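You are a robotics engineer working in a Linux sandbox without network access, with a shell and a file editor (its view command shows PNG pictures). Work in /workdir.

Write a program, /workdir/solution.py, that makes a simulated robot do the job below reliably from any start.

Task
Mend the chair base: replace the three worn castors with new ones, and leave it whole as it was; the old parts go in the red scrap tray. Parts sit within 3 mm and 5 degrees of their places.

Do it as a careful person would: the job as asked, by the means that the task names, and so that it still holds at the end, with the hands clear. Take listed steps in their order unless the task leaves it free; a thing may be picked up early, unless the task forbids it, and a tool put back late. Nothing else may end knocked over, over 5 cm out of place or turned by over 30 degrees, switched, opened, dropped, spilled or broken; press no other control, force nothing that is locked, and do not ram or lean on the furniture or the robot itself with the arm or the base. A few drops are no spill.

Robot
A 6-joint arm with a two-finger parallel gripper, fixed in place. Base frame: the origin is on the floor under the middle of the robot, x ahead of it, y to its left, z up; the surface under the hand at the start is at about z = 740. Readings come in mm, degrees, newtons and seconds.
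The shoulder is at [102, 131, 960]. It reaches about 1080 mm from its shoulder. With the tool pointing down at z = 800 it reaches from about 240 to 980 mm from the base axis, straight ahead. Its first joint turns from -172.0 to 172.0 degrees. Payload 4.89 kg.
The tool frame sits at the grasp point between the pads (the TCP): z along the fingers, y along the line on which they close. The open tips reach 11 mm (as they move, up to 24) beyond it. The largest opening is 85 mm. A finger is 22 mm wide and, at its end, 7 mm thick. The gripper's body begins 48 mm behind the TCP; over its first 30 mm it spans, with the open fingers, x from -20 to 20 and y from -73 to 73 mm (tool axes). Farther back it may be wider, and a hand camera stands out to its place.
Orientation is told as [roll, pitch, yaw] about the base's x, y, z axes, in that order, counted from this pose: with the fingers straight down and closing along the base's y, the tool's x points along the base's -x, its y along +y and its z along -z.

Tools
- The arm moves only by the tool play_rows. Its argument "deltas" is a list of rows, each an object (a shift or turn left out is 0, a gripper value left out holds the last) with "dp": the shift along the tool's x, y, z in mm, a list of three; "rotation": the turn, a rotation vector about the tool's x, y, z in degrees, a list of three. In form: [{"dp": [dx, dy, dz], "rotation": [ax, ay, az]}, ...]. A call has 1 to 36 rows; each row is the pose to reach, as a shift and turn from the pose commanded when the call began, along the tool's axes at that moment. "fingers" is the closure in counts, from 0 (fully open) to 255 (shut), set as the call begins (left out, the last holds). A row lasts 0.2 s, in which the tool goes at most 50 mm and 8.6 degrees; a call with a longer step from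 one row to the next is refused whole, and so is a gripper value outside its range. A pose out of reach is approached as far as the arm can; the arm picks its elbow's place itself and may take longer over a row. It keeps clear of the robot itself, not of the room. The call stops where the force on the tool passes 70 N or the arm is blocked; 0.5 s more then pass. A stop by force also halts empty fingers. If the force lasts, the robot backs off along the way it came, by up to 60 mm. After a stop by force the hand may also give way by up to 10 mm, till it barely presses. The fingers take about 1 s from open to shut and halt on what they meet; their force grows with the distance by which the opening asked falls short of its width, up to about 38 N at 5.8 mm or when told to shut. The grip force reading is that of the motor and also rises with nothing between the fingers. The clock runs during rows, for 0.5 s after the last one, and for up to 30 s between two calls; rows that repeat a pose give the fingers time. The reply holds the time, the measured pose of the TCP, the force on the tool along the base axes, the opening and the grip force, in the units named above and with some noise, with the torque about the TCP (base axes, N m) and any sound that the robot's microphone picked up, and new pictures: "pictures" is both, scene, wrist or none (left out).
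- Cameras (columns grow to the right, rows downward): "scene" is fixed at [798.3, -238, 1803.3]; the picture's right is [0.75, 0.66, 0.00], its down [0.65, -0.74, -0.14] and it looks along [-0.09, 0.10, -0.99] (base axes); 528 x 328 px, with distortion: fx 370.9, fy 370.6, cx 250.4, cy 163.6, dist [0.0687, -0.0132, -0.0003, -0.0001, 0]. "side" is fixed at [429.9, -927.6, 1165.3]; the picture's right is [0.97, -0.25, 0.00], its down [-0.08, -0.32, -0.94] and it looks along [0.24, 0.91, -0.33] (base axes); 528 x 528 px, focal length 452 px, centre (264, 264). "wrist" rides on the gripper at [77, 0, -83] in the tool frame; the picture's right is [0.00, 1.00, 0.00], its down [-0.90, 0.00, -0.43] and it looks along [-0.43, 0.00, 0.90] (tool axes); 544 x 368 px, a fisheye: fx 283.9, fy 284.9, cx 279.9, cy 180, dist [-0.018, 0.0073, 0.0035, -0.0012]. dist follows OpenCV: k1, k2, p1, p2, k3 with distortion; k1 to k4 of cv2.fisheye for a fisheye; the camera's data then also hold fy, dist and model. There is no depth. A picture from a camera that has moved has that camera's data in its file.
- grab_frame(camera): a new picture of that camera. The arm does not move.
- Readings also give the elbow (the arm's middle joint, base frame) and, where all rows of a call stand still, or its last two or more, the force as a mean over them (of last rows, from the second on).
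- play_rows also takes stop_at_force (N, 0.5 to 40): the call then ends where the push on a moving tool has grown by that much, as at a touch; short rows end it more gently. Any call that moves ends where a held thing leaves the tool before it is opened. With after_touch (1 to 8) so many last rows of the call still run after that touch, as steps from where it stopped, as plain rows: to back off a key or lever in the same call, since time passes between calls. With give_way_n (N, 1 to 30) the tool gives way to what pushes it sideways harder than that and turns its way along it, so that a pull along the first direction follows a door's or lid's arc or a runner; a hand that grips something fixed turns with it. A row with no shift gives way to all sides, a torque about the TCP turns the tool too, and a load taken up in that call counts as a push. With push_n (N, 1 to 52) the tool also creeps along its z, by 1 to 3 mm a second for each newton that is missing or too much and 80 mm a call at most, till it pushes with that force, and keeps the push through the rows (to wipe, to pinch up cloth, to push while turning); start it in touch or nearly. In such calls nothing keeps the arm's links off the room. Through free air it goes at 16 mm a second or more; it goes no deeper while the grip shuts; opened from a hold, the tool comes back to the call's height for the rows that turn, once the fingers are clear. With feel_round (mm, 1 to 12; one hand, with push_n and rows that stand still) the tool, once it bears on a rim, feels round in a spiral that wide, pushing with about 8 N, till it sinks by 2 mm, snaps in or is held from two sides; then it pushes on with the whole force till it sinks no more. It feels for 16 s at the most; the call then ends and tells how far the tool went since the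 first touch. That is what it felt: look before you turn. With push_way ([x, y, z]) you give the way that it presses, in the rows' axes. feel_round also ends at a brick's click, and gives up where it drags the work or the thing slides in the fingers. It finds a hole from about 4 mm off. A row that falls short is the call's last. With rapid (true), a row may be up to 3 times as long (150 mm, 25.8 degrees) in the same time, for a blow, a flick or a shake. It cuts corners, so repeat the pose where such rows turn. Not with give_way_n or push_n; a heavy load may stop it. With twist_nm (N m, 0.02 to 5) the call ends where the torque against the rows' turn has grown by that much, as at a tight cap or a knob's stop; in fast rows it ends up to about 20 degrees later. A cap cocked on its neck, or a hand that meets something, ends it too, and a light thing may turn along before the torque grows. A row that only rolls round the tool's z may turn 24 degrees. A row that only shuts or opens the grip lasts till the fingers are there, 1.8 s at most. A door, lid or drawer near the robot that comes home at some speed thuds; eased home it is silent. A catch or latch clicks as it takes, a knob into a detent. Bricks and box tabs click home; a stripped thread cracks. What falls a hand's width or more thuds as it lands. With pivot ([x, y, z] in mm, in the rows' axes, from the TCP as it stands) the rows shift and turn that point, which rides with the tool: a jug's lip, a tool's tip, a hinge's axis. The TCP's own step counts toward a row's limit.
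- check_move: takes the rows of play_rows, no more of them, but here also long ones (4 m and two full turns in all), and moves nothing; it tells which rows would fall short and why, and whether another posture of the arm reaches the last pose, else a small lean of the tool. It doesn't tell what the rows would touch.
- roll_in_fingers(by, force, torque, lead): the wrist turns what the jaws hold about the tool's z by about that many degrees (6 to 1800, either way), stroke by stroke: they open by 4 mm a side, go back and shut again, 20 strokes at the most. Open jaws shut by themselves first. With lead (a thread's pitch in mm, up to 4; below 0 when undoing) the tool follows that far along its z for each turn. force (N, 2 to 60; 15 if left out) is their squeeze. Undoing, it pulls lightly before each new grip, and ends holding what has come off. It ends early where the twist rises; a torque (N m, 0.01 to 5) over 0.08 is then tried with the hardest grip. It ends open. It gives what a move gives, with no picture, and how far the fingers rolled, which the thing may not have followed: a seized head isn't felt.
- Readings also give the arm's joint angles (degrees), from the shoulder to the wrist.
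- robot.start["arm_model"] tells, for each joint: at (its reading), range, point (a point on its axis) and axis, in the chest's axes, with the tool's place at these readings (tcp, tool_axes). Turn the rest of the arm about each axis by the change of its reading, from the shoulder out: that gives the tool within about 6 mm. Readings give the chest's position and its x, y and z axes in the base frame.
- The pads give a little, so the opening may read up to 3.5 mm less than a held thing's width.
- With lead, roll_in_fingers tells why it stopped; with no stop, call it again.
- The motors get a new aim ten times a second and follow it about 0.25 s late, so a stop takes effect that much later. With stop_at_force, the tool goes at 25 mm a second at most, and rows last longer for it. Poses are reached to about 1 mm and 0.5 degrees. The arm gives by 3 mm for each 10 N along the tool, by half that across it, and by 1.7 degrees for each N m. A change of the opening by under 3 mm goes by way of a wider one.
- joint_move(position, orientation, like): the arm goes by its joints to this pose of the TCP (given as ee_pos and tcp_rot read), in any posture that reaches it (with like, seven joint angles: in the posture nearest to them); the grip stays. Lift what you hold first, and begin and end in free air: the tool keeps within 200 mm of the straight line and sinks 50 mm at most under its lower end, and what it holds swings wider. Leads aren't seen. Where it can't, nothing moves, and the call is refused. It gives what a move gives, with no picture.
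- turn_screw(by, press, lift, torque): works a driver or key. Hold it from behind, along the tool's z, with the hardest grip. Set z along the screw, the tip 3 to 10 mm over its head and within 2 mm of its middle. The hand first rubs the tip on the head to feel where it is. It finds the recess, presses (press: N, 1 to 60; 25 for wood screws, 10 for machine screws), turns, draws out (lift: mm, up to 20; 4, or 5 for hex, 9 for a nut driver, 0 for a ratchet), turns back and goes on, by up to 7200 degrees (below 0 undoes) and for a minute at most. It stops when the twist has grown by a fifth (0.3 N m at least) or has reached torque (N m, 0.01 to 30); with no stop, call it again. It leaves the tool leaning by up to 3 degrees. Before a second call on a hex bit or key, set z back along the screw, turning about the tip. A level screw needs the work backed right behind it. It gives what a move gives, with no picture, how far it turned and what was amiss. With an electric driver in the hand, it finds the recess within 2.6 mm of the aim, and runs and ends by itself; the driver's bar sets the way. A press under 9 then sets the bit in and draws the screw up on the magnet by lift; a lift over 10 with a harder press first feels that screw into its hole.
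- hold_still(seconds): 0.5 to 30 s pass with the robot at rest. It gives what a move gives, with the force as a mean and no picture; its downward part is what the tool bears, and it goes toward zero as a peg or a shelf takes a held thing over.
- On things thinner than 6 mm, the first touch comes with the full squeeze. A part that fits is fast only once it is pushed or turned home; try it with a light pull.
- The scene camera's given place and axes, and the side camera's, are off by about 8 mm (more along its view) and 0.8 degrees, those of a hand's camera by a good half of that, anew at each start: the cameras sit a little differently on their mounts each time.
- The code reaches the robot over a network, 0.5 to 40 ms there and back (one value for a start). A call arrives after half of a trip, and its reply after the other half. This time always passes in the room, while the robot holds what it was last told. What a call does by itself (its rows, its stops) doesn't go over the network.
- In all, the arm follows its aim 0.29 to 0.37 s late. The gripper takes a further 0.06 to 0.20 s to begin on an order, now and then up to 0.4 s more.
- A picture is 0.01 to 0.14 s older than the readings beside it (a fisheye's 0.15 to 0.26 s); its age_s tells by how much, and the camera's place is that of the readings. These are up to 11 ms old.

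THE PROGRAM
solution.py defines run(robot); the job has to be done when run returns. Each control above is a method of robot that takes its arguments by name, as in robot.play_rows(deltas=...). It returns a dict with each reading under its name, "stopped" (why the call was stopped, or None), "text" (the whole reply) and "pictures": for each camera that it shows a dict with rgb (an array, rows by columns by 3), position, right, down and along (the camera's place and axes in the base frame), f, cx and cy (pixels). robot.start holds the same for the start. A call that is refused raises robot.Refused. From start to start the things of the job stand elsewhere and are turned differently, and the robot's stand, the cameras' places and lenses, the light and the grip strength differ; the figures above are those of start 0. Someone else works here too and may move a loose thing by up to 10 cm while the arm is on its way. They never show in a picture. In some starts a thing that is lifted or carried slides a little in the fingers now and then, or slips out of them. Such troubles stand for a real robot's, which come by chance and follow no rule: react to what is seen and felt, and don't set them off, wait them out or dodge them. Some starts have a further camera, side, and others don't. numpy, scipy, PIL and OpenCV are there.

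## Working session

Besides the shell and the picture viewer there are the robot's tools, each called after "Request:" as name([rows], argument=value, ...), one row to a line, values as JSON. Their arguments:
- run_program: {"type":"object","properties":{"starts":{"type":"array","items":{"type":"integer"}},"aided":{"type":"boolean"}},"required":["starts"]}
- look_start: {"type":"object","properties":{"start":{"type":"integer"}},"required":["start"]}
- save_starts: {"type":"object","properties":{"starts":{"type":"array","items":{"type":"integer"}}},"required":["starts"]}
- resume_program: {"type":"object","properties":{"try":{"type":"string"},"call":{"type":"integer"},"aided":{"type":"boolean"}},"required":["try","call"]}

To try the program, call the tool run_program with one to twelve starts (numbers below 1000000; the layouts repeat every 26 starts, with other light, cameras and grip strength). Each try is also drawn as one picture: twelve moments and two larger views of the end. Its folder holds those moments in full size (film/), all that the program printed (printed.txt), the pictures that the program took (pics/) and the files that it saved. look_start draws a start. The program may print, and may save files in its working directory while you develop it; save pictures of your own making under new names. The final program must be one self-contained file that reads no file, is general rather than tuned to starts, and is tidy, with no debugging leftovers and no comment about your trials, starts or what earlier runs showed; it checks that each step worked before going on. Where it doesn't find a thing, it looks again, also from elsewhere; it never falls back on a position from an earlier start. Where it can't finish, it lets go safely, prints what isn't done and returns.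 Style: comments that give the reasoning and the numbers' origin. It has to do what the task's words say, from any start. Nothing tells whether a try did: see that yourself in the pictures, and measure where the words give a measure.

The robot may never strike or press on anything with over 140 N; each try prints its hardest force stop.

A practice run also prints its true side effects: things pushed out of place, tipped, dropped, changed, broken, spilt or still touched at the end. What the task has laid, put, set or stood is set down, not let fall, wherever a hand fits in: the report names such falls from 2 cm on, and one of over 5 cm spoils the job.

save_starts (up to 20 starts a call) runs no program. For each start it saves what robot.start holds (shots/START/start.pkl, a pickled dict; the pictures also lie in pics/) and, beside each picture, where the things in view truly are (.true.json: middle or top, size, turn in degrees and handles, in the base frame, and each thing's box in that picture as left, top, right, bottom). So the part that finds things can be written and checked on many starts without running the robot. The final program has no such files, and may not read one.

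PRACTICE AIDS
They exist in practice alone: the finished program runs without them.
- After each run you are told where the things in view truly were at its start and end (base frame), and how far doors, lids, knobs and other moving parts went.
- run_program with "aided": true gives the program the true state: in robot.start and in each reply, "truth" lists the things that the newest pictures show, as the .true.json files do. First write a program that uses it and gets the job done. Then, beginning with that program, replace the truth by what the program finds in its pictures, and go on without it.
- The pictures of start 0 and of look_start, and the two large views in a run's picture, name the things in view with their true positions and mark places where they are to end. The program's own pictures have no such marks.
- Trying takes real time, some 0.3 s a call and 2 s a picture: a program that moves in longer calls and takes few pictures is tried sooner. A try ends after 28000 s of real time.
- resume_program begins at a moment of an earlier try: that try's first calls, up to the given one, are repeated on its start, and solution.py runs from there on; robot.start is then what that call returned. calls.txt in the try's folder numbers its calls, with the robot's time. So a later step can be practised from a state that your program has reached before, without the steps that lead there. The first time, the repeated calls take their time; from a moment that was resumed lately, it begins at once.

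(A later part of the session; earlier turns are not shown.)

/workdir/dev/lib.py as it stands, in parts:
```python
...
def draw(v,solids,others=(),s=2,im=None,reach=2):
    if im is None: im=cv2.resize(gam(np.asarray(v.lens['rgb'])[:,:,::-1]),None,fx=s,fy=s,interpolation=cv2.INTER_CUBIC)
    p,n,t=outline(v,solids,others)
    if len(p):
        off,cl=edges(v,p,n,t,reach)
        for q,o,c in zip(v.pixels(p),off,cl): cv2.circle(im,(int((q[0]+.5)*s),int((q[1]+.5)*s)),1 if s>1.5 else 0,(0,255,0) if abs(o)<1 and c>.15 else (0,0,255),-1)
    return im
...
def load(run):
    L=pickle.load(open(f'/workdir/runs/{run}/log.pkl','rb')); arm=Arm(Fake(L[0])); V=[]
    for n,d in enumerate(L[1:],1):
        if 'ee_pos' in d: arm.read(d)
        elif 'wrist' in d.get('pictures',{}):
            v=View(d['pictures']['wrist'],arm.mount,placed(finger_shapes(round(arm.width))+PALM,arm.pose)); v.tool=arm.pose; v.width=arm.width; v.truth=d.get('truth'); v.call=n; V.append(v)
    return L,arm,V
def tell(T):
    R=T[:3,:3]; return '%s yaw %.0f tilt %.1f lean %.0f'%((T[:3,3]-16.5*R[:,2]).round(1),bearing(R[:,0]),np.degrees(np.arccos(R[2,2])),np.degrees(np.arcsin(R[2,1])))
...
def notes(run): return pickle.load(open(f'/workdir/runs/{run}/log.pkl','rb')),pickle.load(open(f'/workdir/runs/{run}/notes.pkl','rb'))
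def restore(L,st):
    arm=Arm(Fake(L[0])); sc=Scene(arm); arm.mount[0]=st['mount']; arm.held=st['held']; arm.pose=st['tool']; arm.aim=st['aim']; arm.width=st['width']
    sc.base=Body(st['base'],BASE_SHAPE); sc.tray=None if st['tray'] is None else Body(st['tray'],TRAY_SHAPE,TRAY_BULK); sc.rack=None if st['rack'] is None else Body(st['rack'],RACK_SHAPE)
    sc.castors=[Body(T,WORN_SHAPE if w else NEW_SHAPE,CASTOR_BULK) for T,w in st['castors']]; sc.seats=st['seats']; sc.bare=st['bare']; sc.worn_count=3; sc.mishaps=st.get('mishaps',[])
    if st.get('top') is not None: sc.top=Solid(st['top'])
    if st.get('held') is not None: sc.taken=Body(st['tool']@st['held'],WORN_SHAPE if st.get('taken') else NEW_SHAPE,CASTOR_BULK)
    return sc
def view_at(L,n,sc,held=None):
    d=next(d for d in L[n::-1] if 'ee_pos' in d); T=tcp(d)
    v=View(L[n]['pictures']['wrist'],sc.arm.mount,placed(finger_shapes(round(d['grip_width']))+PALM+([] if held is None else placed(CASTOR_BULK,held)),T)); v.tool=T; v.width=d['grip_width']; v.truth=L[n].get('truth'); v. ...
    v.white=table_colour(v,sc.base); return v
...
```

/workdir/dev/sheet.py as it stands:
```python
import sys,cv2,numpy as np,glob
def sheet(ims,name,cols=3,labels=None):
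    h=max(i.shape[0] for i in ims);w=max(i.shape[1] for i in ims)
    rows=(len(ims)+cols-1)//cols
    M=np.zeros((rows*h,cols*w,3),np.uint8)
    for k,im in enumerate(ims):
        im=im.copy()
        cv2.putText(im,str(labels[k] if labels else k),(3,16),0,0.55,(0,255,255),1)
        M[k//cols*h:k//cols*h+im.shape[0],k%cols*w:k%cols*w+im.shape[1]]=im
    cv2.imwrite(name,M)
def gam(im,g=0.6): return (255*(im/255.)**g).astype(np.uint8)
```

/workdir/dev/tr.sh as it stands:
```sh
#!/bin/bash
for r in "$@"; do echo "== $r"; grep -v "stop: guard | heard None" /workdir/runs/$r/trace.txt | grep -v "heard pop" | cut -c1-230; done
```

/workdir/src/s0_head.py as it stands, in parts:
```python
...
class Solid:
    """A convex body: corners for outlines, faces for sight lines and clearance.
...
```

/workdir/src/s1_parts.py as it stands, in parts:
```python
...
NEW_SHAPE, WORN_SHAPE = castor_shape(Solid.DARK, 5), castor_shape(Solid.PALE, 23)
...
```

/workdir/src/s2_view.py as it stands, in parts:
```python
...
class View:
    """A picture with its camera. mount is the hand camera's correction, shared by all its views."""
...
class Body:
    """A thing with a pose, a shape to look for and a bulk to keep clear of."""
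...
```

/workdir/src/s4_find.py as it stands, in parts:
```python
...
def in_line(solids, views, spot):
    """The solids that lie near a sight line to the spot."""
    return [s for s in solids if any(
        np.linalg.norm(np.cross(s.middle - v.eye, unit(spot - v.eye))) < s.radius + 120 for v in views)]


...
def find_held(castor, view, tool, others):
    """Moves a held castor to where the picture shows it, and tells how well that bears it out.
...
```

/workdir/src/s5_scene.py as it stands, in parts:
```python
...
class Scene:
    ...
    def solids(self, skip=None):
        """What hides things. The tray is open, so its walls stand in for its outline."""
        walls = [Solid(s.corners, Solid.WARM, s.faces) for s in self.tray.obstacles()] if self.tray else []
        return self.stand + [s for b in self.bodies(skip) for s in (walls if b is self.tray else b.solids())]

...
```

View /workdir/runs/015_start4/film.png

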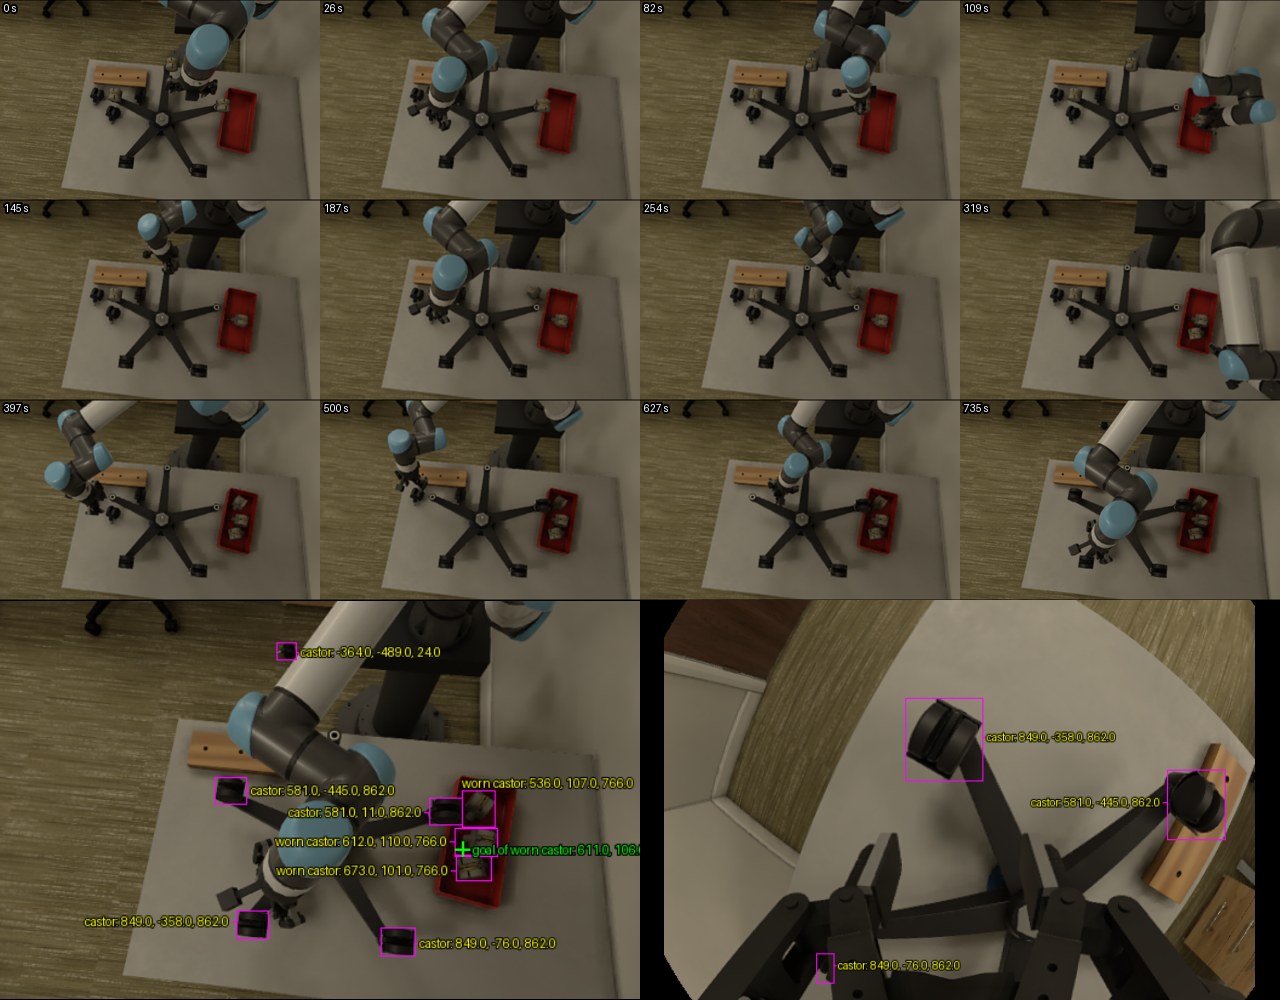

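```bash
cd /workdir; for s in 10 12; do dev/tr.sh 015_start$s | grep -v "    worn\|stock:\|seated" | awk '/==/{print;next} /shoved|taken new|TROUBLE|none/{f=1} f' | cut -c1-170 | sed 's/ [0-9]*s\]/]/'; done
```

```text
== 015_start10
[97] plan [ 677.7 -222.8  774.7] none
[97] plan [627.4 -80.9 765. ] c4.6 g1.6 w11/31 lean 39>34 out1 tilt>71
[97] plan [ 615.5 -289.2  762.3] c5.1 g1.0 w58/78 lean 1>0 out3 tilt>90
[101] measured 2 [ 678.3 -234.4  762.4] yaw -89.8 tilt 43.1 lean 1.2 | true d=[ 0.3 -0.4  0.4] yaw -90.0 tilt 42
[101] plan [ 677.8 -222.8  774.8] none
[105] confirmed [ 678.1 -233.5  762.6] yaw -90.3 tilt 42.3 lean 1.2 | true d=[0.1 0.5 0.6] yaw -90.0 tilt 42
[109] shoved [ 0.8 30.   0. ] lean 34 expect [ 678.8 -210.9  762.4] yaw -86.3 tilt 43.1 lean 1.2
[119]     new [ 678.3 -209.4  764.1] yaw -89.1 tilt 44.8 lean -0.4
[119]     new [620.5 -74.8 780. ] yaw -45.5 tilt 149.0 lean -2.7
[119]     new [ 602.3 -300.   764. ] yaw -50.3 tilt 89.6 lean -89.5
[119] plan [ 678.3 -197.4  776.2] none
[119] plan [627.3 -80.3 765.4] c6.6 g1.6 w11/31 lean 3>33 out1 tilt>117
[119] plan [ 615.4 -289.2  764.1] c5.1 g1.0 w58/78 lean 0>0 out1 tilt>90
[123] measured 2 [ 678.3 -209.4  762.6] yaw -89.9 tilt 43.6 lean 0.1 | true d=[ 0.3 -0.4  0.6] yaw -89.0 tilt 42
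[123] plan [ 678.2 -197.7  774.9] none
[134]     new [ 678.5 -209.5  763.5] yaw -87.7 tilt 44.8 lean -2.2
[134]     new [620.5 -74.7 779.1] yaw -45.6 tilt 148.2 lean -3.1
[134]     new [ 602.2 -300.1  763.3] yaw -50.8 tilt 89.5 lean -88.9
[134] plan [ 679.  -197.6  775.5] none
[134] plan [627.5 -80.3 764.7] c6.6 g1.6 w11/31 lean 4>33 out1 tilt>117
[134] plan [ 615.4 -289.3  763.5] c5.1 g1.0 w58/78 lean 1>0 out1 tilt>90
[140] measured 3 [ 678.  -209.1  762.5] yaw -89.4 tilt 42.1 lean 0.3 | true d=[ 0.  -0.1  0.5] yaw -89.0 tilt 42
[140] plan [ 677.8 -197.7  775.1] none
[151]     new [ 678.6 -209.4  763.8] yaw -88.0 tilt 44.8 lean -1.4
[151]     new [620.5 -75.  779.5] yaw -45.6 tilt 148.9 lean -2.8
[151]     new [ 602.3 -300.2  763.5] yaw -50.4 tilt 89.7 lean -89.4
[151] plan [627.2 -80.6 765. ] c6.6 g1.6 w11/31 lean 3>33 out3 tilt>117
[151] plan [ 615.4 -289.3  763.5] c5.1 g1.0 w58/78 lean 1>0 out1 tilt>90
[155] measured 2 [ 601. -300.  764.] yaw -50.0 tilt 89.8 lean -89.7 | true d=[-1.  0.  1.] yaw -50.0 tilt 90
[155] plan [ 614.  -289.   764.1] c5.1 g1.0 w58/78 lean 0>0 out2 tilt>90
[159] confirm TROUBLE a castor is no longer where it was
[159] take TROUBLE a castor is no longer where it was
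[169]     new [ 678.8 -208.7  761.1] yaw -89.1 tilt 39.1 lean 0.3
[169]     new [620.9 -75.  780.3] yaw -44.9 tilt 151.3 lean -1.9
[169]     new [ 602.2 -299.9  764.2] yaw -50.5 tilt 89.9 lean -89.1
[169] plan [627.1 -80.3 765.3] c6.6 g1.6 w11/31 lean 2>33 out3 tilt>117
[169] plan [ 615.3 -289.1  764.2] c5.0 g1.0 w58/78 lean 1>0 out1 tilt>90
[173] measured 2 [ 600.9 -300.   763.8] yaw -50.0 tilt 90.0 lean -89.7 | true d=[-1.1  0.   0.8] yaw -50.0 tilt 90
[173] plan [ 613.9 -289.1  763.8] c5.0 g1.0 w58/78 lean 0>0 out2 tilt>90
[177] confirm TROUBLE a castor is no longer where it was
[177] take TROUBLE a castor is no longer where it was
[188]     new [ 678.2 -208.4  761. ] yaw -88.1 tilt 38.8 lean -0.5
[188]     new [620.5 -74.8 780.6] yaw -44.8 tilt 151.2 lean -1.6
[188]     new [ 602.5 -300.1  763.9] yaw -50.2 tilt 89.1 lean -89.0
[188] plan [626.7 -80.2 765.7] c6.6 g1.6 w11/31 lean 2>33 out1 tilt>117
[188] plan [ 615.6 -289.2  764.1] c5.0 g1.0 w58/78 lean 1>0 out1 tilt>90
[195] measured 3 [ 601.1 -300.   763.3] yaw -49.8 tilt 89.9 lean -89.7 | true d=[-0.9 -0.   0.3] yaw -50.0 tilt 90
[195] plan [ 614.  -289.1  763.3] c5.0 g1.0 w58/78 lean 0>0 out3 tilt>90
[199] confirmed [ 601.2 -300.1  763.2] yaw -49.9 tilt 89.8 lean -89.7 | true d=[-0.8 -0.1  0.2] yaw -50.0 tilt 90
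[204] taken new c5.0 g1.0 w 55.1 lean 0
[208] in hand: shift [-2.4 -0.3 -1. ] turn [ 0.1 -0.1  0.3] tip [-2.5 -0.5 -1.1] merit 0.89 [568.3   7.  814.5] yaw 119.4 tilt 90.1 lean -89.7 | true d=[-0.7  2.   
[213] let go [566.6   6.4 764.5] yaw 119.9 tilt 89.9 lean -89.9
[213] plan [626.7 -80.2 765.7] c7.7 g1.6 w11/31 lean 2>33 out1 tilt>117
[213] plan [551.8  -2.  764.6] c1.6 g0.7 w60/80 lean 30>60 out1 tilt>0
[217] measured 2 [566.4   5.8 763.9] yaw 118.2 tilt 90.2 lean -89.8 | true d=[0.4 0.8 0.9] yaw 118.0 tilt 90
[217] plan [551.4  -2.2 763.9] c1.6 g0.7 w60/80 lean 30>60 out1 tilt>0
[221] confirmed [566.6   5.7 764.1] yaw 119.3 tilt 89.1 lean -87.6 | true d=[0.6 0.7 1.1] yaw 118.0 tilt 90
[226] taken new c1.6 g0.7 w 59.6 lean 29
[228] in hand: shift [-4.4  1.2  0.4] turn [ 0.2 -7.2  0.2] tip [-8.4  1.3  6.4] merit 0.61 [686.  113.5 917.3] yaw -91.0 tilt 7.4 lean 7.4 | true d=[4.  0.5 3.3] y
[234]    FEEL ['mean force: [0.4, 0.31, 7.53]', 'the tool went since the first touch: [2.8, 6.3, -4.0]']
[234] insert TROUBLE a move was refused: 45 is not a number from 0.5 to 40
[234] deliver TROUBLE a move was refused: 45 is not a number from 0.5 to 40
[246]     new [ 687.4 -207.8  769.5] yaw -96.4 tilt 39.4 lean 7.7
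[246]     new [621.3 -74.6 779.7] yaw -45.6 tilt 149.6 lean -0.4
[246] plan [ 796.  -289.4 1027. ] c1.8 g0.7 w60/None lean 18>53 out1 tilt>0
[248] in hand: shift [-1.1  0.6  0.2] turn [ 0.  23.7  0.1] tip [  9.1   0.7 -21.4] merit 0.46 [ 676.1 -343.9  915.4] yaw -90.1 tilt 23.6 lean -23.6 | true d=[1.1 1
[248] plan [ 682.9 -343.9  931. ] c5.2 g0.7 w60/None lean 53>14 out1 tilt>90
[251] in hand: shift [ 2.9 -0.5 -1.1] turn [ 0.1 -2.  -0.4] tip [ 2.3 -0.9  0.8] merit 0.73 [ 800.4 -369.4  815.2] yaw 150.3 tilt 87.9 lean -87.9 | true d=[ 0.4 -0.
[256] let go [ 800.5 -371.5  764.9] yaw 149.9 tilt 90.0 lean -90.0
[256] plan [627.4 -80.7 765. ] c5.8 g1.6 w11/20 lean 45>34 out1 tilt>71
[256] plan [ 792.  -386.2  764.9] c1.5 g0.7 w60/80 lean 40>50 out1 tilt>0
[260] measured 2 [ 800.7 -370.3  763.9] yaw 150.2 tilt 89.8 lean -89.7 | true d=[0.7 0.7 0.9] yaw 150.0 tilt 90
[260] plan [ 792.2 -385.1  763.9] c1.5 g0.7 w60/80 lean 40>50 out1 tilt>0
[264] confirmed [ 800.9 -370.8  763.7] yaw 150.4 tilt 89.6 lean -89.5 | true d=[0.9 0.2 0.7] yaw 150.0 tilt 90
[269] taken new c1.5 g0.7 w 58.9 lean 39
[271] in hand: shift [-2.   1.   0.8] turn [-0.2  1.1  0.4] tip [-1.1  1.5  0. ] merit 0.55 [ 682.9 -344.   914.2] yaw -90.5 tilt 1.2 lean -1.1 | true d=[0.9 1.  0.
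[276]    stop: None | heard snap at [670.9, -344.8, 882.0] F [-2.6, 4.8, 8.4] w 58.9
[284] stays True [-3.4  3.7 -5.2]
[286] let go [ 682.  -344.1  862.2] yaw -90.5 tilt 0.4 lean 0.1
[290] measured 2 [621.  -73.5 779.5] yaw -45.2 tilt 150.2 lean 1.6 | true d=[1.  0.5 1.5] yaw -45.0 tilt 146
[290] plan [626.5 -79.9 764.7] c5.4 g1.6 w11/31 lean 45>34 out1 tilt>71
[293] confirmed [620.8 -73.8 779.3] yaw -45.1 tilt 149.9 lean 0.5 | true d=[0.8 0.2 1.3] yaw -45.0 tilt 146
[298] take TROUBLE the fingers closed to 20 mm, not to 11 mm
[308]     new [ 678.7 -208.7  761. ] yaw -88.3 tilt 37.9 lean -0.5
[308]     new [620.8 -73.7 780. ] yaw -45.3 tilt 149.5 lean -2.1
[312] measured 2 [619.3 -72.4 778.8] yaw -45.6 tilt 145.6 lean -0.2 | true d=[-0.7  0.6  0.8] yaw -45.0 tilt 146
[312] plan [626.1 -79.2 764.8] c5.5 g1.6 w11/31 lean 41>34 out1 tilt>71
[315] confirm TROUBLE a castor is no longer where it was
[315] take TROUBLE a castor is no longer where it was
[325]     new [ 678.5 -208.6  762.3] yaw -89.0 tilt 40.7 lean -0.1
[325]     new [620.2 -73.1 779.6] yaw -45.2 tilt 146.7 lean -2.4
[329] measured 2 [619.2 -72.5 778.7] yaw -45.3 tilt 145.4 lean 0.2 | true d=[-0.8  0.5  0.7] yaw -45.0 tilt 146
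[329] plan [626.  -79.4 764.7] c5.4 g1.6 w11/31 lean 40>34 out1 tilt>71
[332] confirm TROUBLE a castor is no longer where it was
[332] take TROUBLE a castor is no longer where it was
[342]     new [ 678.7 -208.4  761.4] yaw -88.7 tilt 37.1 lean -0.1
[342]     new [619.8 -72.6 779.7] yaw -45.2 tilt 145.1 lean -1.5
[346] measured 2 [619.2 -72.5 778.8] yaw -45.3 tilt 145.4 lean 0.1 | true d=[-0.8  0.5  0.8] yaw -45.0 tilt 146
[346] plan [625.9 -79.4 764.8] c5.4 g1.6 w11/31 lean 40>34 out1 tilt>71
[349] confirmed [619.4 -72.3 778.6] yaw -44.8 tilt 144.9 lean 0.9 | true d=[-0.6  0.7  0.6] yaw -45.0 tilt 146
[354] taken new c5.4 g1.6 w 10.7 lean 40
[358] in hand: shift [ 0.6  0.1 -2.5] turn [ 0.  -1.5  0.1] tip [ 1.4  0.3 -1.1] merit 0.40 [567.9  13.8 813.9] yaw 120.0 tilt 69.5 lean -0.0 | true d=[-1.1  1.8 -2
[363] let go [568.3  11.5 763.8] yaw 119.9 tilt 70.8 lean -0.0
[368] measured 2 [569.3  11.  764.3] yaw 121.0 tilt 70.2 lean -0.3 | true d=[0.3 1.  0.3] yaw 120.0 tilt 71
[368] plan [577.3  -2.8 770.1] c0.7 g0.1 w46/66 lean 20>50 out1 tilt>0
[372] confirmed [569.3  11.2 764.5] yaw 120.1 tilt 70.1 lean -0.0 | true d=[0.3 1.2 0.5] yaw 120.0 tilt 71
[377] taken new c0.7 g0.1 w 46.0 lean 20
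[379] in hand: shift [-0.9  1.   0.1] turn [0.4 2.5 0. ] tip [ 0.1  0.9 -2.4] merit 0.73 [681.5 112.6 914. ] yaw -90.8 tilt 2.5 lean 0.4 | true d=[-0.5 -0.4  1. ] y
[384]    stop: guard | heard snap at [680.9, 104.6, 883.4] F [-3.1, 1.0, 1.7] w 46.0
[388] stays True [-6.6  0.2 -4.1]
[390] let go [680.  110.9 862.6] yaw -90.4 tilt 0.3 lean -0.2
[401]     new [ 678.7 -209.1  762.3] yaw -88.3 tilt 40.9 lean -0.6
[401] end, robot time 1176.7 pictures 119
== 015_start12
[108] taken new c0.3 g0.0 w 46.0 lean 2
[111] in hand: shift [ 1.3 -0.   4.6] turn [ 0.2 -5.3  0.2] tip [-2.   0.1  9.2] merit 0.58 [ 629.1 -293.6  908.2] yaw -89.7 tilt 5.6 lean -0.0 | true d=[ 0.1 -0.6  
[115]    stop: guard | heard snap at [630.6, -296.1, 883.9] F [1.2, 2.2, 0.5] w 46.0
[119] stays True [-0.7 -1.1 -6.6]
[121] let go [ 630.4 -295.   861.9] yaw -89.3 tilt 0.5 lean 0.1
[121] plan [ 526.  -332.3  797.4] c0.7 g0.1 w46/66 lean 0>10 out3 tilt>0
[121] plan [ 429.7 -305.8  762.7] c4.9 g0.7 w60/80 lean 30>30 out1 tilt>90
[126] measured 2 [ 523.2 -332.6  781.1] yaw 19.4 tilt 8.9 lean 0.4 | true d=[-0.8 -0.6  0.1] yaw -161.0 tilt 8
[126] plan [ 525.7 -331.9  797.9] c0.7 g0.1 w46/66 lean 1>10 out3 tilt>0
[129] confirmed [ 523.2 -332.7  780.9] yaw 19.6 tilt 8.4 lean 0.6 | true d=[-0.8 -0.7 -0.1] yaw -161.0 tilt 8
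[134] taken new c0.7 g0.1 w 46.1 lean 2
[137] in hand: shift [-1.  -0.7  2. ] turn [-0.   4.8  0.1] tip [ 4.1 -0.7  2.4] merit 0.71 [464.  -67.1 910.6] yaw -90.1 tilt 4.5 lean 0.2 | true d=[0.  1.9 0.6] ya
[143]    FEEL ['mean force: [-0.25, 1.07, 7.05]', 'the tool went since the first touch: [4.4, -3.4, 0.0]']
[143] insert TROUBLE a move was refused: 45 is not a number from 0.5 to 40
[143] deliver TROUBLE a move was refused: 45 is not a number from 0.5 to 40
[156]     new [ 432.5 -288.6  763.5] yaw 169.5 tilt 90.3 lean -89.4
[156] plan [ 744.6 -243.6 1025.8] c0.8 g0.1 w46/None lean 17>15 out1 tilt>0
[158] in hand: shift [-1.3 -0.1  6.1] turn [ -0.  -13.5  -0.1] tip [-15.3  -0.1   3.9] merit 0.55 [627.9 153.2 907.4] yaw -89.7 tilt 13.4 lean -0.3 | true d=[-0.1 -3
[164]    FEEL ['mean force: [-0.12, -0.08, 7.15]', 'the tool went since the first touch: [2.8, 5.3, 0.1]']
[164] insert TROUBLE a move was refused: 45 is not a number from 0.5 to 40
[164] deliver TROUBLE a move was refused: 45 is not a number from 0.5 to 40
[175]     new [ 432.1 -288.9  763.1] yaw 170.0 tilt 90.5 lean -89.0
[175] plan [ 748.3 -245.4 1019.8] c1.4 g0.1 w46/None lean 18>1 out1 tilt>0
[177] in hand: shift [ 1.5 -0.2  3.1] turn [ 0.1  3.9 -0.1] tip [ 5.6 -0.3  4.1] merit 0.68 [464.3 -65.7 908.7] yaw -89.7 tilt 3.9 lean -0.2 | true d=[-0.7 -1.7  0.7
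[183]    FEEL ['mean force: [-0.14, 0.49, 7.07]', 'the tool went since the first touch: [-2.8, 5.1, -0.8]']
[183] insert TROUBLE a move was refused: 45 is not a number from 0.5 to 40
[183] deliver TROUBLE a move was refused: 45 is not a number from 0.5 to 40
[196]     new [ 432.2 -288.6  763.5] yaw 169.8 tilt 90.1 lean -89.5
[196] plan [ 747.2 -245.7 1015.2] c1.4 g0.1 w46/None lean 17>5 out1 tilt>0
[199] in hand: shift [-1. -0. -1.] turn [ 0.  -5.3 -0. ] tip [-6.5 -0.  -2.4] merit 0.65 [630.4 158.5 915. ] yaw -89.9 tilt 5.2 lean -0.1 | true d=[-0.6 -3.5  6. ] 
[205]    FEEL ['mean force: [-0.2, -0.04, 7.24]', 'the tool went since the first touch: [2.4, 5.3, 0.1]']
[205] insert TROUBLE a move was refused: 45 is not a number from 0.5 to 40
[205] deliver TROUBLE a move was refused: 45 is not a number from 0.5 to 40
[217]     new [ 432.3 -288.5  763.8] yaw 169.7 tilt 90.4 lean -89.1
[217] plan [ 745.7 -246.4 1019.2] c2.1 g0.1 w46/None lean 17>0 out1 tilt>0
[219] in hand: shift [0.9 0.  7.5] turn [  0.1 -17.7  -0.1] tip [-15.9  -0.   -0.7] merit 0.61 [462.4 -72.7 906.3] yaw -89.8 tilt 17.7 lean -0.3 | true d=[-0.6 -7.7
[226]    FEEL ['mean force: [-0.28, -0.09, 7.29]', 'the tool went since the first touch: [-0.9, 6.8, -6.4]', 'stopped in row 5: it sank and bears again, or is held 
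[226]    stop: stopped in row 5: it sank and bears again, or is held from two sides; the commanded pose is now the measured one | heard None at [464.6, -66.1, 895.2
[226] insert TROUBLE a move was refused: 45 is not a number from 0.5 to 40
[226] deliver TROUBLE a move was refused: 45 is not a number from 0.5 to 40
[237]     new [ 432.2 -288.6  763.1] yaw 169.9 tilt 90.6 lean -89.3
[237] plan [ 748.8 -248.  1010.6] c1.4 g0.1 w46/None lean 17>18 out1 tilt>0
[239] in hand: shift [-1.  -0.2  5.9] turn [-0.1 23.   0.1] tip [21.3 -0.1 15.6] merit 0.49 [464.2 -60.4 908.8] yaw -89.6 tilt 23.1 lean 0.3 | true d=[-0.8 -0.4  0.
[245]    FEEL ['mean force: [-0.29, 0.64, 7.21]', 'the tool went since the first touch: [3.2, -4.4, 0.5]']
[245] insert TROUBLE a move was refused: 45 is not a number from 0.5 to 40
[245] deliver TROUBLE a move was refused: 45 is not a number from 0.5 to 40
[257]     new [ 432.3 -288.8  763.4] yaw 169.5 tilt 90.6 lean -89.0
[257] plan [ 748.8 -248.8 1004.3] c2.1 g0.1 w46/None lean 17>5 out1 tilt>0
[258]    stop: stopped in row 20: the held thing left the tool; the commanded pose is now the measured one | heard None at [677.8, -3.8, 994.3] F [0.0, 0.9, 0.7] w 
[258] deliver TROUBLE a castor slipped out of the fingers
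[277]     new [ 432.3 -289.1  762.9] yaw 169.6 tilt 90.4 lean -89.6
[277]     new [527.6 -31.8 773.2] yaw 145.4 tilt 117.5 lean -0.4
[277] plan [ 429.2 -305.8  762.8] c4.4 g0.7 w60/80 lean 10>10 out1 tilt>90
[277] plan [515.  -23.5 765.4] c4.5 g1.6 w11/20 lean 31>24 out1 tilt>71
[282] measured 2 [ 432.8 -288.4  763.4] yaw 170.6 tilt 89.7 lean -89.7 | true d=[-1.2 -0.4  0.4] yaw 171.0 tilt 90
[282] plan [ 430.  -305.2  763.5] c4.5 g0.6 w60/80 lean 10>10 out1 tilt>90
[286] confirmed [ 432.9 -288.2  763.4] yaw 170.6 tilt 89.8 lean -89.8 | true d=[-1.1 -0.2  0.4] yaw 171.0 tilt 90
[291] taken new c4.5 g0.6 w 58.3 lean 10
[295] in hand: shift [ 4.   0.2 -2.3] turn [-0.1  0.3 -0. ] tip [ 3.9  0.1 -2.6] merit 0.51 [715.3 192.8 814.3] yaw 0.4 tilt 90.7 lean -89.3 | true d=[-1.7 -0.2  5.
[299] let go [715.7 196.1 770.2] yaw 0.5 tilt 90.2 lean -89.6
[299] plan [515.  -23.5 765.4] c4.8 g1.6 w11/20 lean 31>24 out1 tilt>71
[299] plan [715.5 213.1 770.1] c1.4 g0.6 w60/80 lean 30>60 out1 tilt>0
[303] measured 2 [717.1 197.1 763.1] yaw 12.7 tilt 92.6 lean -87.4 | true d=[-0.9  0.1  0.1] yaw 13.0 tilt 90
[303] plan [713.4 213.6 762.4] c1.7 g0.7 w60/80 lean 33>60 out1 tilt>0
[307] confirmed [717.3 196.3 763.4] yaw 13.2 tilt 89.5 lean -89.4 | true d=[-0.7 -0.7  0.4] yaw 13.0 tilt 90
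[312] taken new c1.7 g0.7 w 58.6 lean 30
[314] in hand: shift [-0.4  0.5 -0.4] turn [0.1 1.6 0.1] tip [ 0.4  0.5 -1.9] merit 0.86 [629.1 159.3 913.7] yaw -89.7 tilt 2.1 lean -2.1 | true d=[-0.9  0.3 -0.3] 
[318]    stop: None | heard snap at [620.2, 161.3, 881.0] F [1.0, 4.1, 12.3] w 58.6
[324] stays True [ 3.   3.9 -4.9]
[326] let go [629.9 161.4 862.2] yaw -89.7 tilt 0.0 lean -0.0
[331] measured 2 [526.9 -31.5 774.4] yaw 145.8 tilt 121.4 lean -0.1 | true d=[-1.1 -0.5  1.4] yaw 146.0 tilt 117
[331] plan [514.9 -23.4 765.6] c4.5 g1.6 w11/20 lean 35>24 out1 tilt>71
[334] confirmed [527.3 -31.7 773.8] yaw 145.7 tilt 119.7 lean -0.2 | true d=[-0.7 -0.7  0.8] yaw 146.0 tilt 117
[339] taken new c4.5 g1.6 w 10.4 lean 33
[344] in hand: shift [-0.8  0.3 -0.7] turn [ 0.1 -2.8  0.1] tip [-0.   0.4  2.1] merit 0.64 [697.6 296.9 812.8] yaw -60.6 tilt 68.3 lean -0.0 | true d=[ 0.6 -0.1  0
[349] let go [699.  297.3 764.9] yaw -59.8 tilt 70.8 lean 0.0
[354] measured 2 [697.9 296.  764.3] yaw -58.3 tilt 71.0 lean -0.3 | true d=[-1.1  0.   0.3] yaw -60.0 tilt 71
[354] plan [689.7 309.8 769.8] c0.7 g0.1 w46/66 lean 21>50 out1 tilt>0
[358] confirmed [697.7 295.9 763.9] yaw -57.9 tilt 69.6 lean -0.6 | true d=[-1.3 -0.1 -0.1] yaw -60.0 tilt 71
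[363] taken new c0.7 g0.1 w 45.9 lean 20
[366] in hand: shift [-0.7  0.6  3.5] turn [ 0.2 -0.9 -0. ] tip [-1.   0.4  4.4] merit 0.77 [463.5 -64.2 911.6] yaw -90.1 tilt 0.9 lean 0.1 | true d=[-0.5 -1.2  0.6
[371]    stop: guard | heard snap at [464.8, -75.5, 886.4] F [5.3, 1.1, 0.0] w 45.9
[372] stays True [ 8.7 -0.9 -4.3]
[374] let go [464.7 -67.6 862.3] yaw -90.0 tilt 0.7 lean 0.1
[387] end, robot time 1165.9 pictures 95
```

```bash
cd /workdir/dev; export OMP_NUM_THREADS=1 OPENBLAS_NUM_THREADS=1; cat > h1.py <<'E'
from lib import *
run=sys.argv[1]; L,N=notes(run); ims=[]; lab=[]
for st in N:
    if st['name']=='measure_held' and 'after' in st and st['after']['call'] in map(int,sys.argv[2:]):
        sc=restore(L,st['after']); n=st['after']['call']; v=view_at(L,n,sc); c=sc.taken
        t=min([t for t in L[n]['truth'] if 'castor' in t['name'] and 'centre' in t and 'rack' not in t['name']],key=lambda t:np.linalg.norm(t['centre']-c.place))
        print(n,tell(c.pose),t['centre'],t['yaw'],t.get('tilt'),'held',sc.arm.held[:3,3],'stemdir',-sc.arm.held[:3,2])
        im=draw(v,c.solids(),in_line(sc.solids(),[v],c.place),s=2.5); ims.append(im[200:920,330:1100]); lab.append(n)
sheet(ims,'a.png',3,lab)
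E
python h1.py 015_start12 137 158 177 199 219 239
```

```text
137 [464.  -67.1 911.1] yaw -90 tilt 4.5 lean 0 [464.0, -69.0, 910.0] 90.0 2 held [-1.55 -0.43 10.49] stemdir [ 0.26 -0.    0.97]
158 [627.9 153.3 907.9] yaw -90 tilt 13.4 lean -0 [628.0, 157.0, 903.0] 90.0 5 held [-2.81 -0.56 16.63] stemdir [ 0.02 -0.    1.  ]
177 [464.3 -65.7 909.2] yaw -90 tilt 3.9 lean -0 [465.0, -64.0, 908.0] 90.0 8 held [-1.28 -0.79 19.77] stemdir [ 0.09 -0.    1.  ]
199 [630.4 158.5 915.5] yaw -90 tilt 5.2 lean -0 [631.0, 162.0, 909.0] 90.0 3 held [-2.33 -0.8  18.77] stemdir [ 0. -0.  1.]
219 [462.4 -72.6 906.7] yaw -90 tilt 17.7 lean -0 [463.0, -65.0, 905.0] 90.0 8 held [-1.46 -0.77 26.25] stemdir [-0.3  -0.01  0.95]
239 [464.2 -60.6 909.2] yaw -90 tilt 23.1 lean 0 [465.0, -60.0, 908.0] 90.0 22 held [-2.42 -1.   32.2 ] stemdir [ 0.09 -0.    1.  ]
```

View /workdir/dev/a.png

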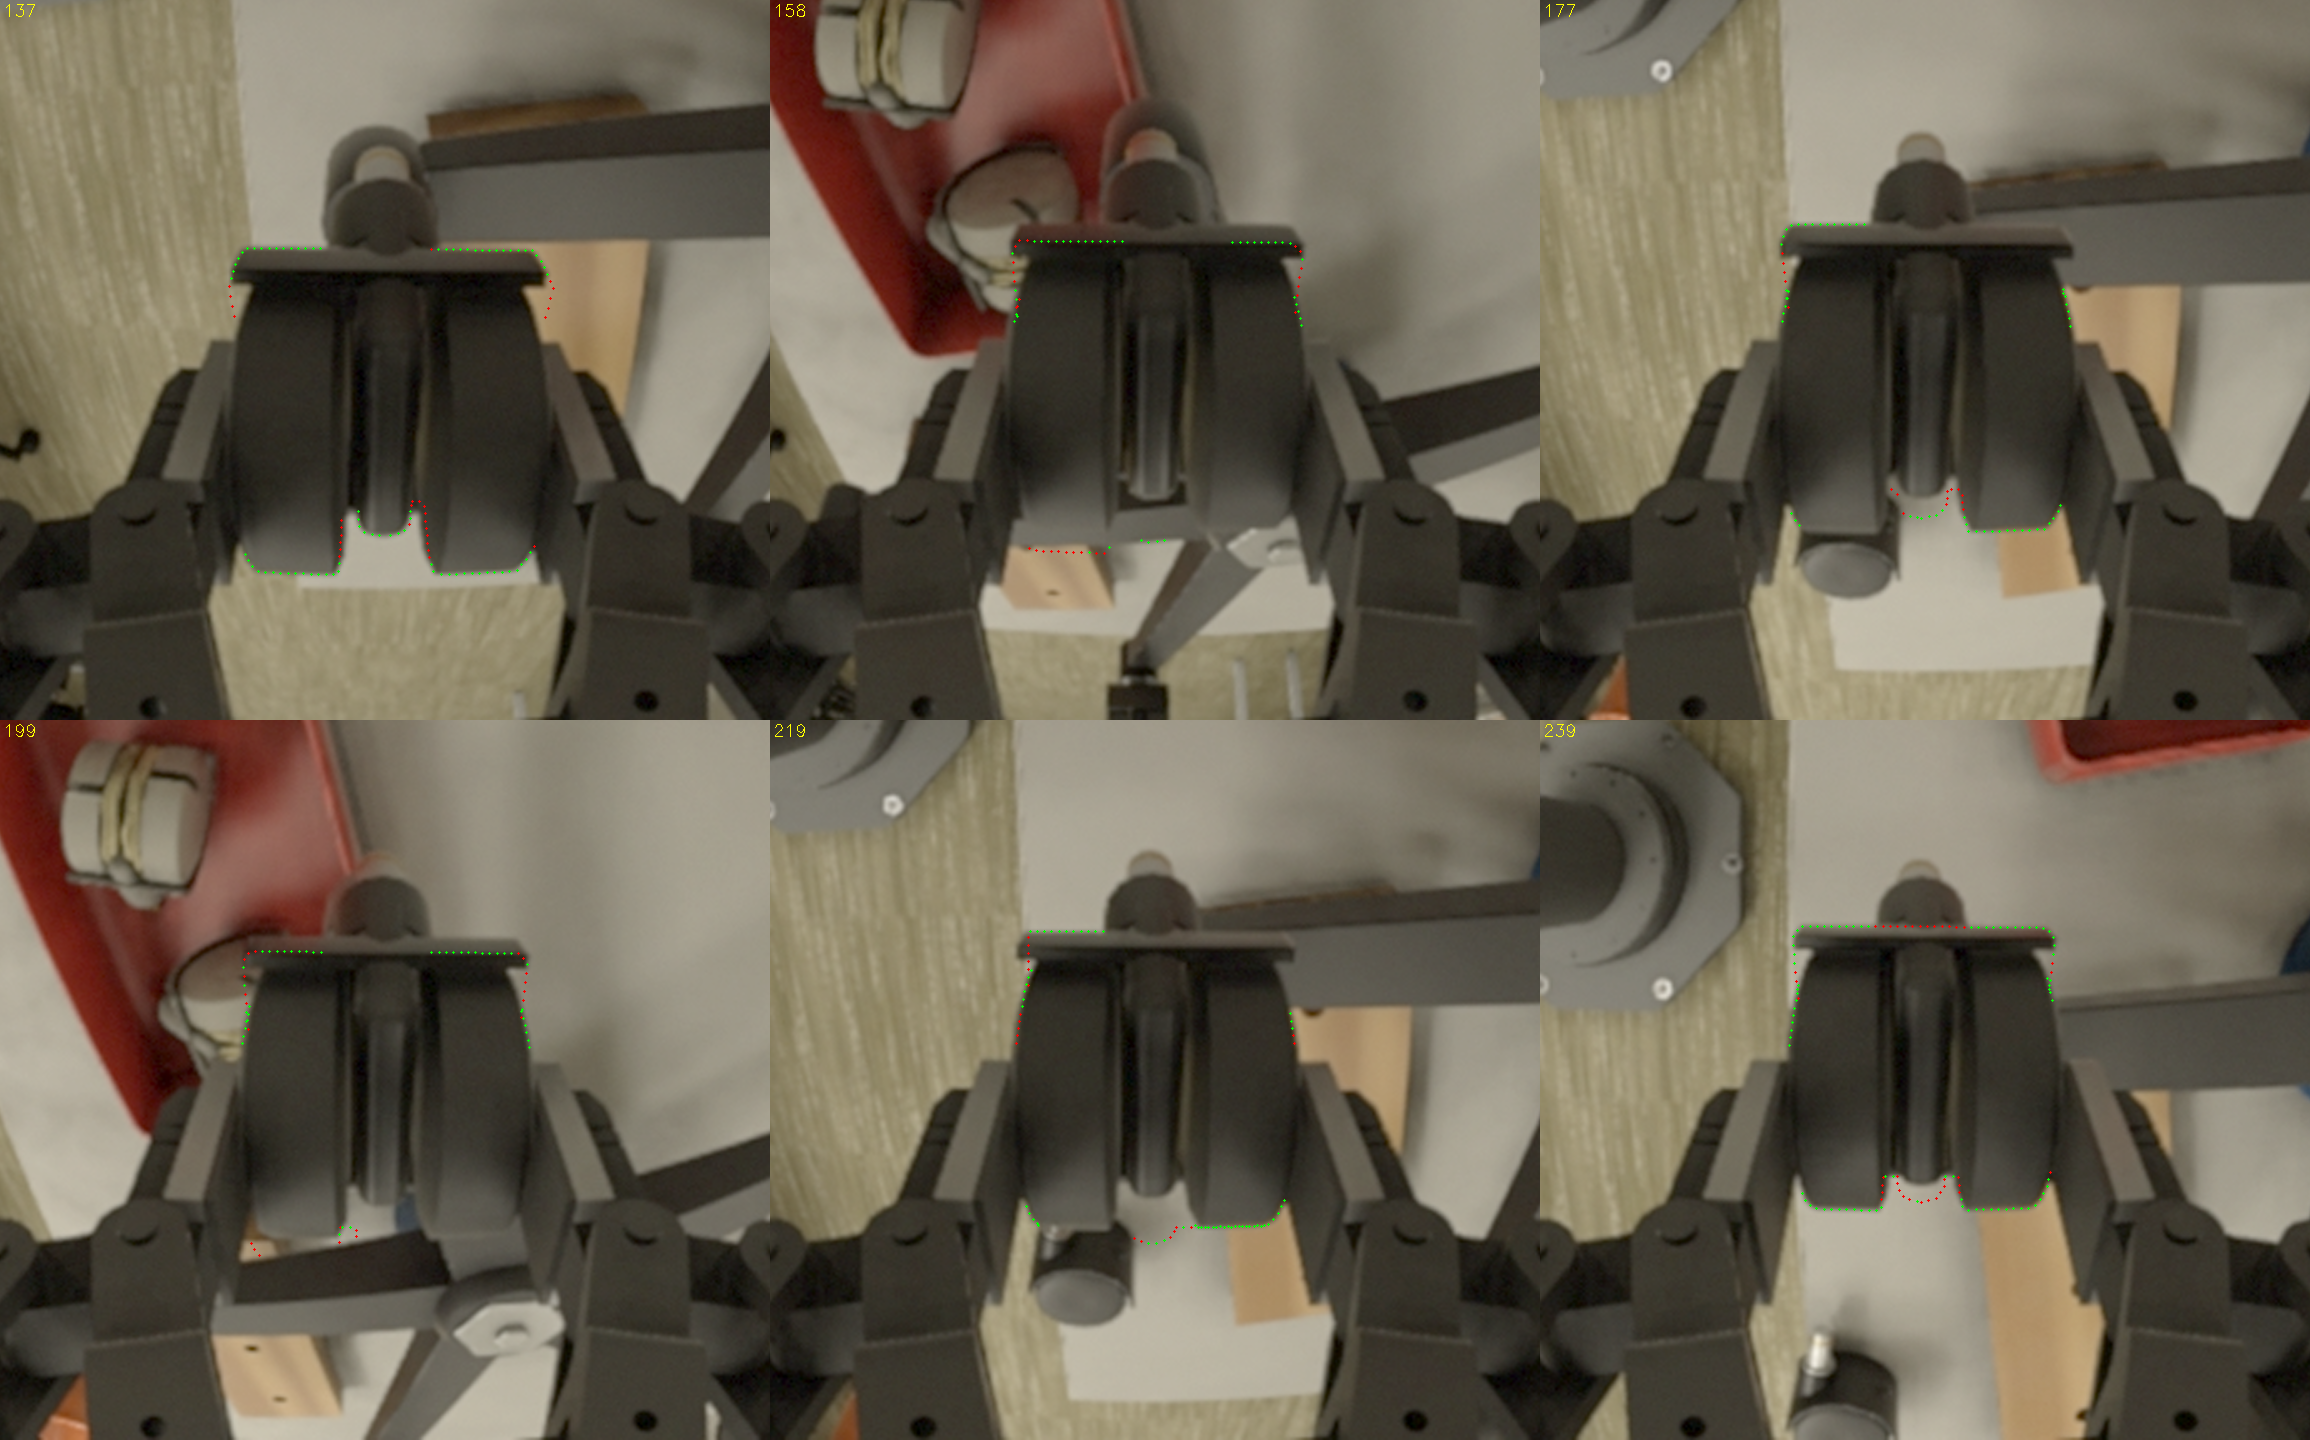

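```bash
cd /workdir/dev; cat q3.py; ls ../runs | tr '\n' ' '; python - <<'E'
from lib import *
L,N=notes('015_start12'); print([t for t in L[137]['truth'] if t['name']=='castor'])
E
```

```text
from lib import *
ims=[];lab=[]
def err(T,truth):
    c=T[:3,3]-17*T[:3,2]; t=min([t for t in truth if 'castor' in t['name'] and 'rack' not in t['name'] and 'centre' in t],key=lambda t:np.linalg.norm(t['centre']-c))
    return c-t['centre'],np.degrees(np.arccos(min(T[2,2],1)))-t['tilt'],t['name']
for run in sys.argv[1:]:
    L,N=notes(run)
    for st in N:
        if st['name']!='measure_held': continue
        sc=restore(L,st); v=view_at(L,st['call']+1,sc); was=st['tool']@st['held']
        e0=err(was,v.truth); c=Body(was,WORN_SHAPE if 'worn' in e0[2] else NEW_SHAPE); t0=time.time()
        others=in_line(sc.solids(),[v],c.place); s0=support(c,[v],others)
        m=find_held(c,v,st['tool'],others); e1=err(c.pose,v.truth)
        print(len(ims),run,st['call'],e0[2][:4],'prior',e0[0].round(1),'%.1f'%e0[1],'s %.2f'%s0[0],'fit',e1[0].round(1),'%.1f'%e1[1],'m %.2f'%m,s0[1],'%.1fs'%(time.time()-t0))
        ims.append(draw(v,c.solids(),others,s=1.2)[100:,150:520])
sheet(ims,'a.png',6)
004_start0 005_start0 006_start0 007_start1 007_start7 008_start1 008_start7 009_start27 009_start28 009_start32 009_start33 009_start35 009_start38 009_start39 009_start42 010_start0 011_start0 012_start1 012_start2 012_start3 012_start4 013_start13 013_start14 013_start5 013_start6 013_start8 013_start9 014_start1 014_start2 014_start4 014_start5 014_start6 014_start8 015_start1 015_start10 015_start11 015_start12 015_start4 015_start6 015_start7 015_start9 [{'name': 'castor', 'centre': [434.0, -288.0, 763.0], 'size': [59.0, 46.0, 83.0], 'yaw': 171.0, 'tilt': 90, 'foot_top_z': [740.0, 786.0]}, {'name':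 'castor', 'centre': [631.0, -295.0, 862.0], 'size': [59.0, 46.0, 83.0], 'yaw': -89.0, 'tilt': 0, 'foot_top_z': [820.0, 904.0]}, {'name': 'castor', 'centre': [899.0, -208.0, 862.0], 'size': [59.0, 46.0, 83.0], 'yaw': -90.0, 'tilt': 0, 'foot_top_z': [820.0, 904.0]}, {'name': 'castor', 'centre': [899.0, 74.0, 862.0], 'size': [59.0, 46.0, 83.0], 'yaw': -90.0, 'tilt': 0, 'foot_top_z': [820.0, 904.0]}, {'name': 'castor', 'centre': [464.0, -69.0, 910.0], 'size': [59.0, 46.0, 83.0], 'yaw': 90.0, 'tilt': 2, 'foot_top_z': [867.0, 953.0]}]
```

```bash
cd /workdir/dev; export OMP_NUM_THREADS=1 OPENBLAS_NUM_THREADS=1; cat > h2.py <<'E'
# builds in-hand test set
from lib import *
from scipy.optimize import least_squares
D=[]
for run in sorted(r.split('/')[-1] for r in _g.glob('/workdir/runs/01[3-9]_*')+_g.glob('/workdir/runs/02*')) if 0 else sys.argv[1:]:
    try: L,N=notes(run)
    except Exception as e: print(run,e); continue
    for st in N:
        if st['name']!='measure_held' or st.get('held') is None: continue
        sc=restore(L,st); n=st['call']+1
        if n>=len(L) or not L[n].get('truth'): continue
        v=view_at(L,n,sc); was=st['tool']@st['held']; c=was[:3,3]-17*was[:3,2]
        t=min([t for t in L[n]['truth'] if 'castor' in t['name'] and 'rack' not in t['name'] and 'centre' in t],key=lambda t:np.linalg.norm(t['centre']-c))
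        oth=in_line(sc.solids(),[v],was[:3,3])
        D.append(dict(run=run,n=n,pic=v.lens,mount=sc.arm.mount[0],hand=[(s.corners,s.tone,s.faces) for s in v.hand],white=v.white,tool=st['tool'],was=was,t=t,worn='worn' in t['name'],others=[(s.corners,s.tone,s.faces) for s in oth],width=st['width']))
print(len(D)); pickle.dump(D,open('held.pkl','wb'))
E
python h2.py $(ls ../runs | grep '^01[3-5]')
cat > h3.py <<'E'
from lib import *
D=pickle.load(open('held.pkl','rb'))
def case(d):
    v=View(d['pic'],[d['mount']],[Solid(*s) for s in d['hand']]); v.white=d['white']
    return v,[Solid(*s) for s in d['others']],Body(d['was'].copy(),WORN_SHAPE if d['worn'] else NEW_SHAPE)
def err(T,d):
    return T[:3,3]-17*T[:3,2]-d['t']['centre']-(0,0,.5),np.degrees(np.arccos(min(T[2,2],1)))-d['t']['tilt']
if __name__=='__main__':
    part=int(sys.argv[1]); out={}
    for k,d in enumerate(D):
        if k%2!=part: continue
        v,o,c=case(d); m=find_held(c,v,d['tool'],o); out[k]=(c.pose,m)
    pickle.dump(out,open(f'h{part}.pkl','wb'))
E
cat > h4.py <<'E'
from h3 import *
R={**pickle.load(open('h0.pkl','rb')),**pickle.load(open('h1.pkl','rb'))}; ims=[];lab=[]; E=[]
for k,d in enumerate(D):
    T,m=R[k]; e,a=err(T,d); E.append((d['worn'],np.linalg.norm(e),abs(a),m))
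    if (np.linalg.norm(e)>2.8 or abs(a)>3) and (not d['worn'] or np.linalg.norm(e)>4 or abs(a)>6):
        e0,a0=err(d['was'],d); print(k,d['run'],d['n'],'W' if d['worn'] else 'N','w%.0f'%d['width'],'tilt',d['t']['tilt'],'prior',e0.round(0),'%.0f'%a0,'fit',e.round(1),'%.1f m%.2f'%(a,m))
        v,o,c=case(d); c.pose=T; ims.append(draw(v,c.solids(),o,s=1.6)[100:,210:690]); lab.append(k)
E=np.array(E)
for w in (0,1): print('worn' if w else 'new',(E[:,0]==w).sum(),'pct50/90',np.percentile(E[E[:,0]==w,1:3],[50,90],axis=0).T.ravel().round(1))
sheet(ims[:15],'a.png',5,lab)
E
python h3.py 0 & python h3.py 1; wait; python h4.py
```

```text
101
14 014_start5 215 N w46 tilt 70 prior [-1.  1.  0.] 1 fit [ 0.3  1.5 -2.9] -5.7 m0.56
26 014_start8 142 N w11 tilt 72 prior [-1.  1. -2.] -1 fit [-0.1  0.4 -3.1] -0.8 m0.49
34 015_start1 223 N w59 tilt 91 prior [-1. -1. 20.] -1 fit [0.2 2.3 3.2] 5.7 m0.64
39 015_start10 87 W w46 tilt 42 prior [ 1. -1. -0.] 0 fit [ 3.1  0.1 -8.3] -3.3 m0.40
41 015_start10 228 N w60 tilt 1 prior [-1. -1. -1.] -1 fit [4.  0.5 2.8] 6.4 m0.61
42 015_start10 248 N w58 tilt 19 prior [ 7.  0. -0.] -19 fit [1.1 1.1 1.9] 4.6 m0.46
45 015_start10 358 N w11 tilt 72 prior [-0.  0. -4.] -1 fit [-1.1  1.8 -2.6] -2.5 m0.40
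59 015_start12 158 N w46 tilt 5 prior [-0.  3.  9.] -5 fit [-0.1 -3.8  3.9] 8.4 m0.55
60 015_start12 177 N w46 tilt 8 prior [-0. -4.  3.] -8 fit [-0.7 -1.7  0.2] -4.1 m0.68
61 015_start12 199 N w46 tilt 3 prior [-1. -1.  4.] -3 fit [-0.6 -3.5  5.5] 2.2 m0.65
62 015_start12 219 N w46 tilt 8 prior [-1. -3.  7.] -8 fit [-0.6 -7.7  0.8] 9.7 m0.61
64 015_start12 295 N w58 tilt 81 prior [-2.  4.  3.] 9 fit [-1.7 -0.2  4.8] 9.7 m0.51
71 015_start4 149 N w46 tilt 1 prior [-0. -0.  0.] -1 fit [-0.2 -1.1  0.9] 4.7 m0.74
85 015_start7 114 N w46 tilt 0 prior [-2. -1.  0.] 0 fit [-2.8 -0.7  0.6] 3.8 m0.24
new 65 pct50/90 [1.  3.3 1.2 4.6]
worn 36 pct50/90 [1.2 2.  1.2 1.7]
```

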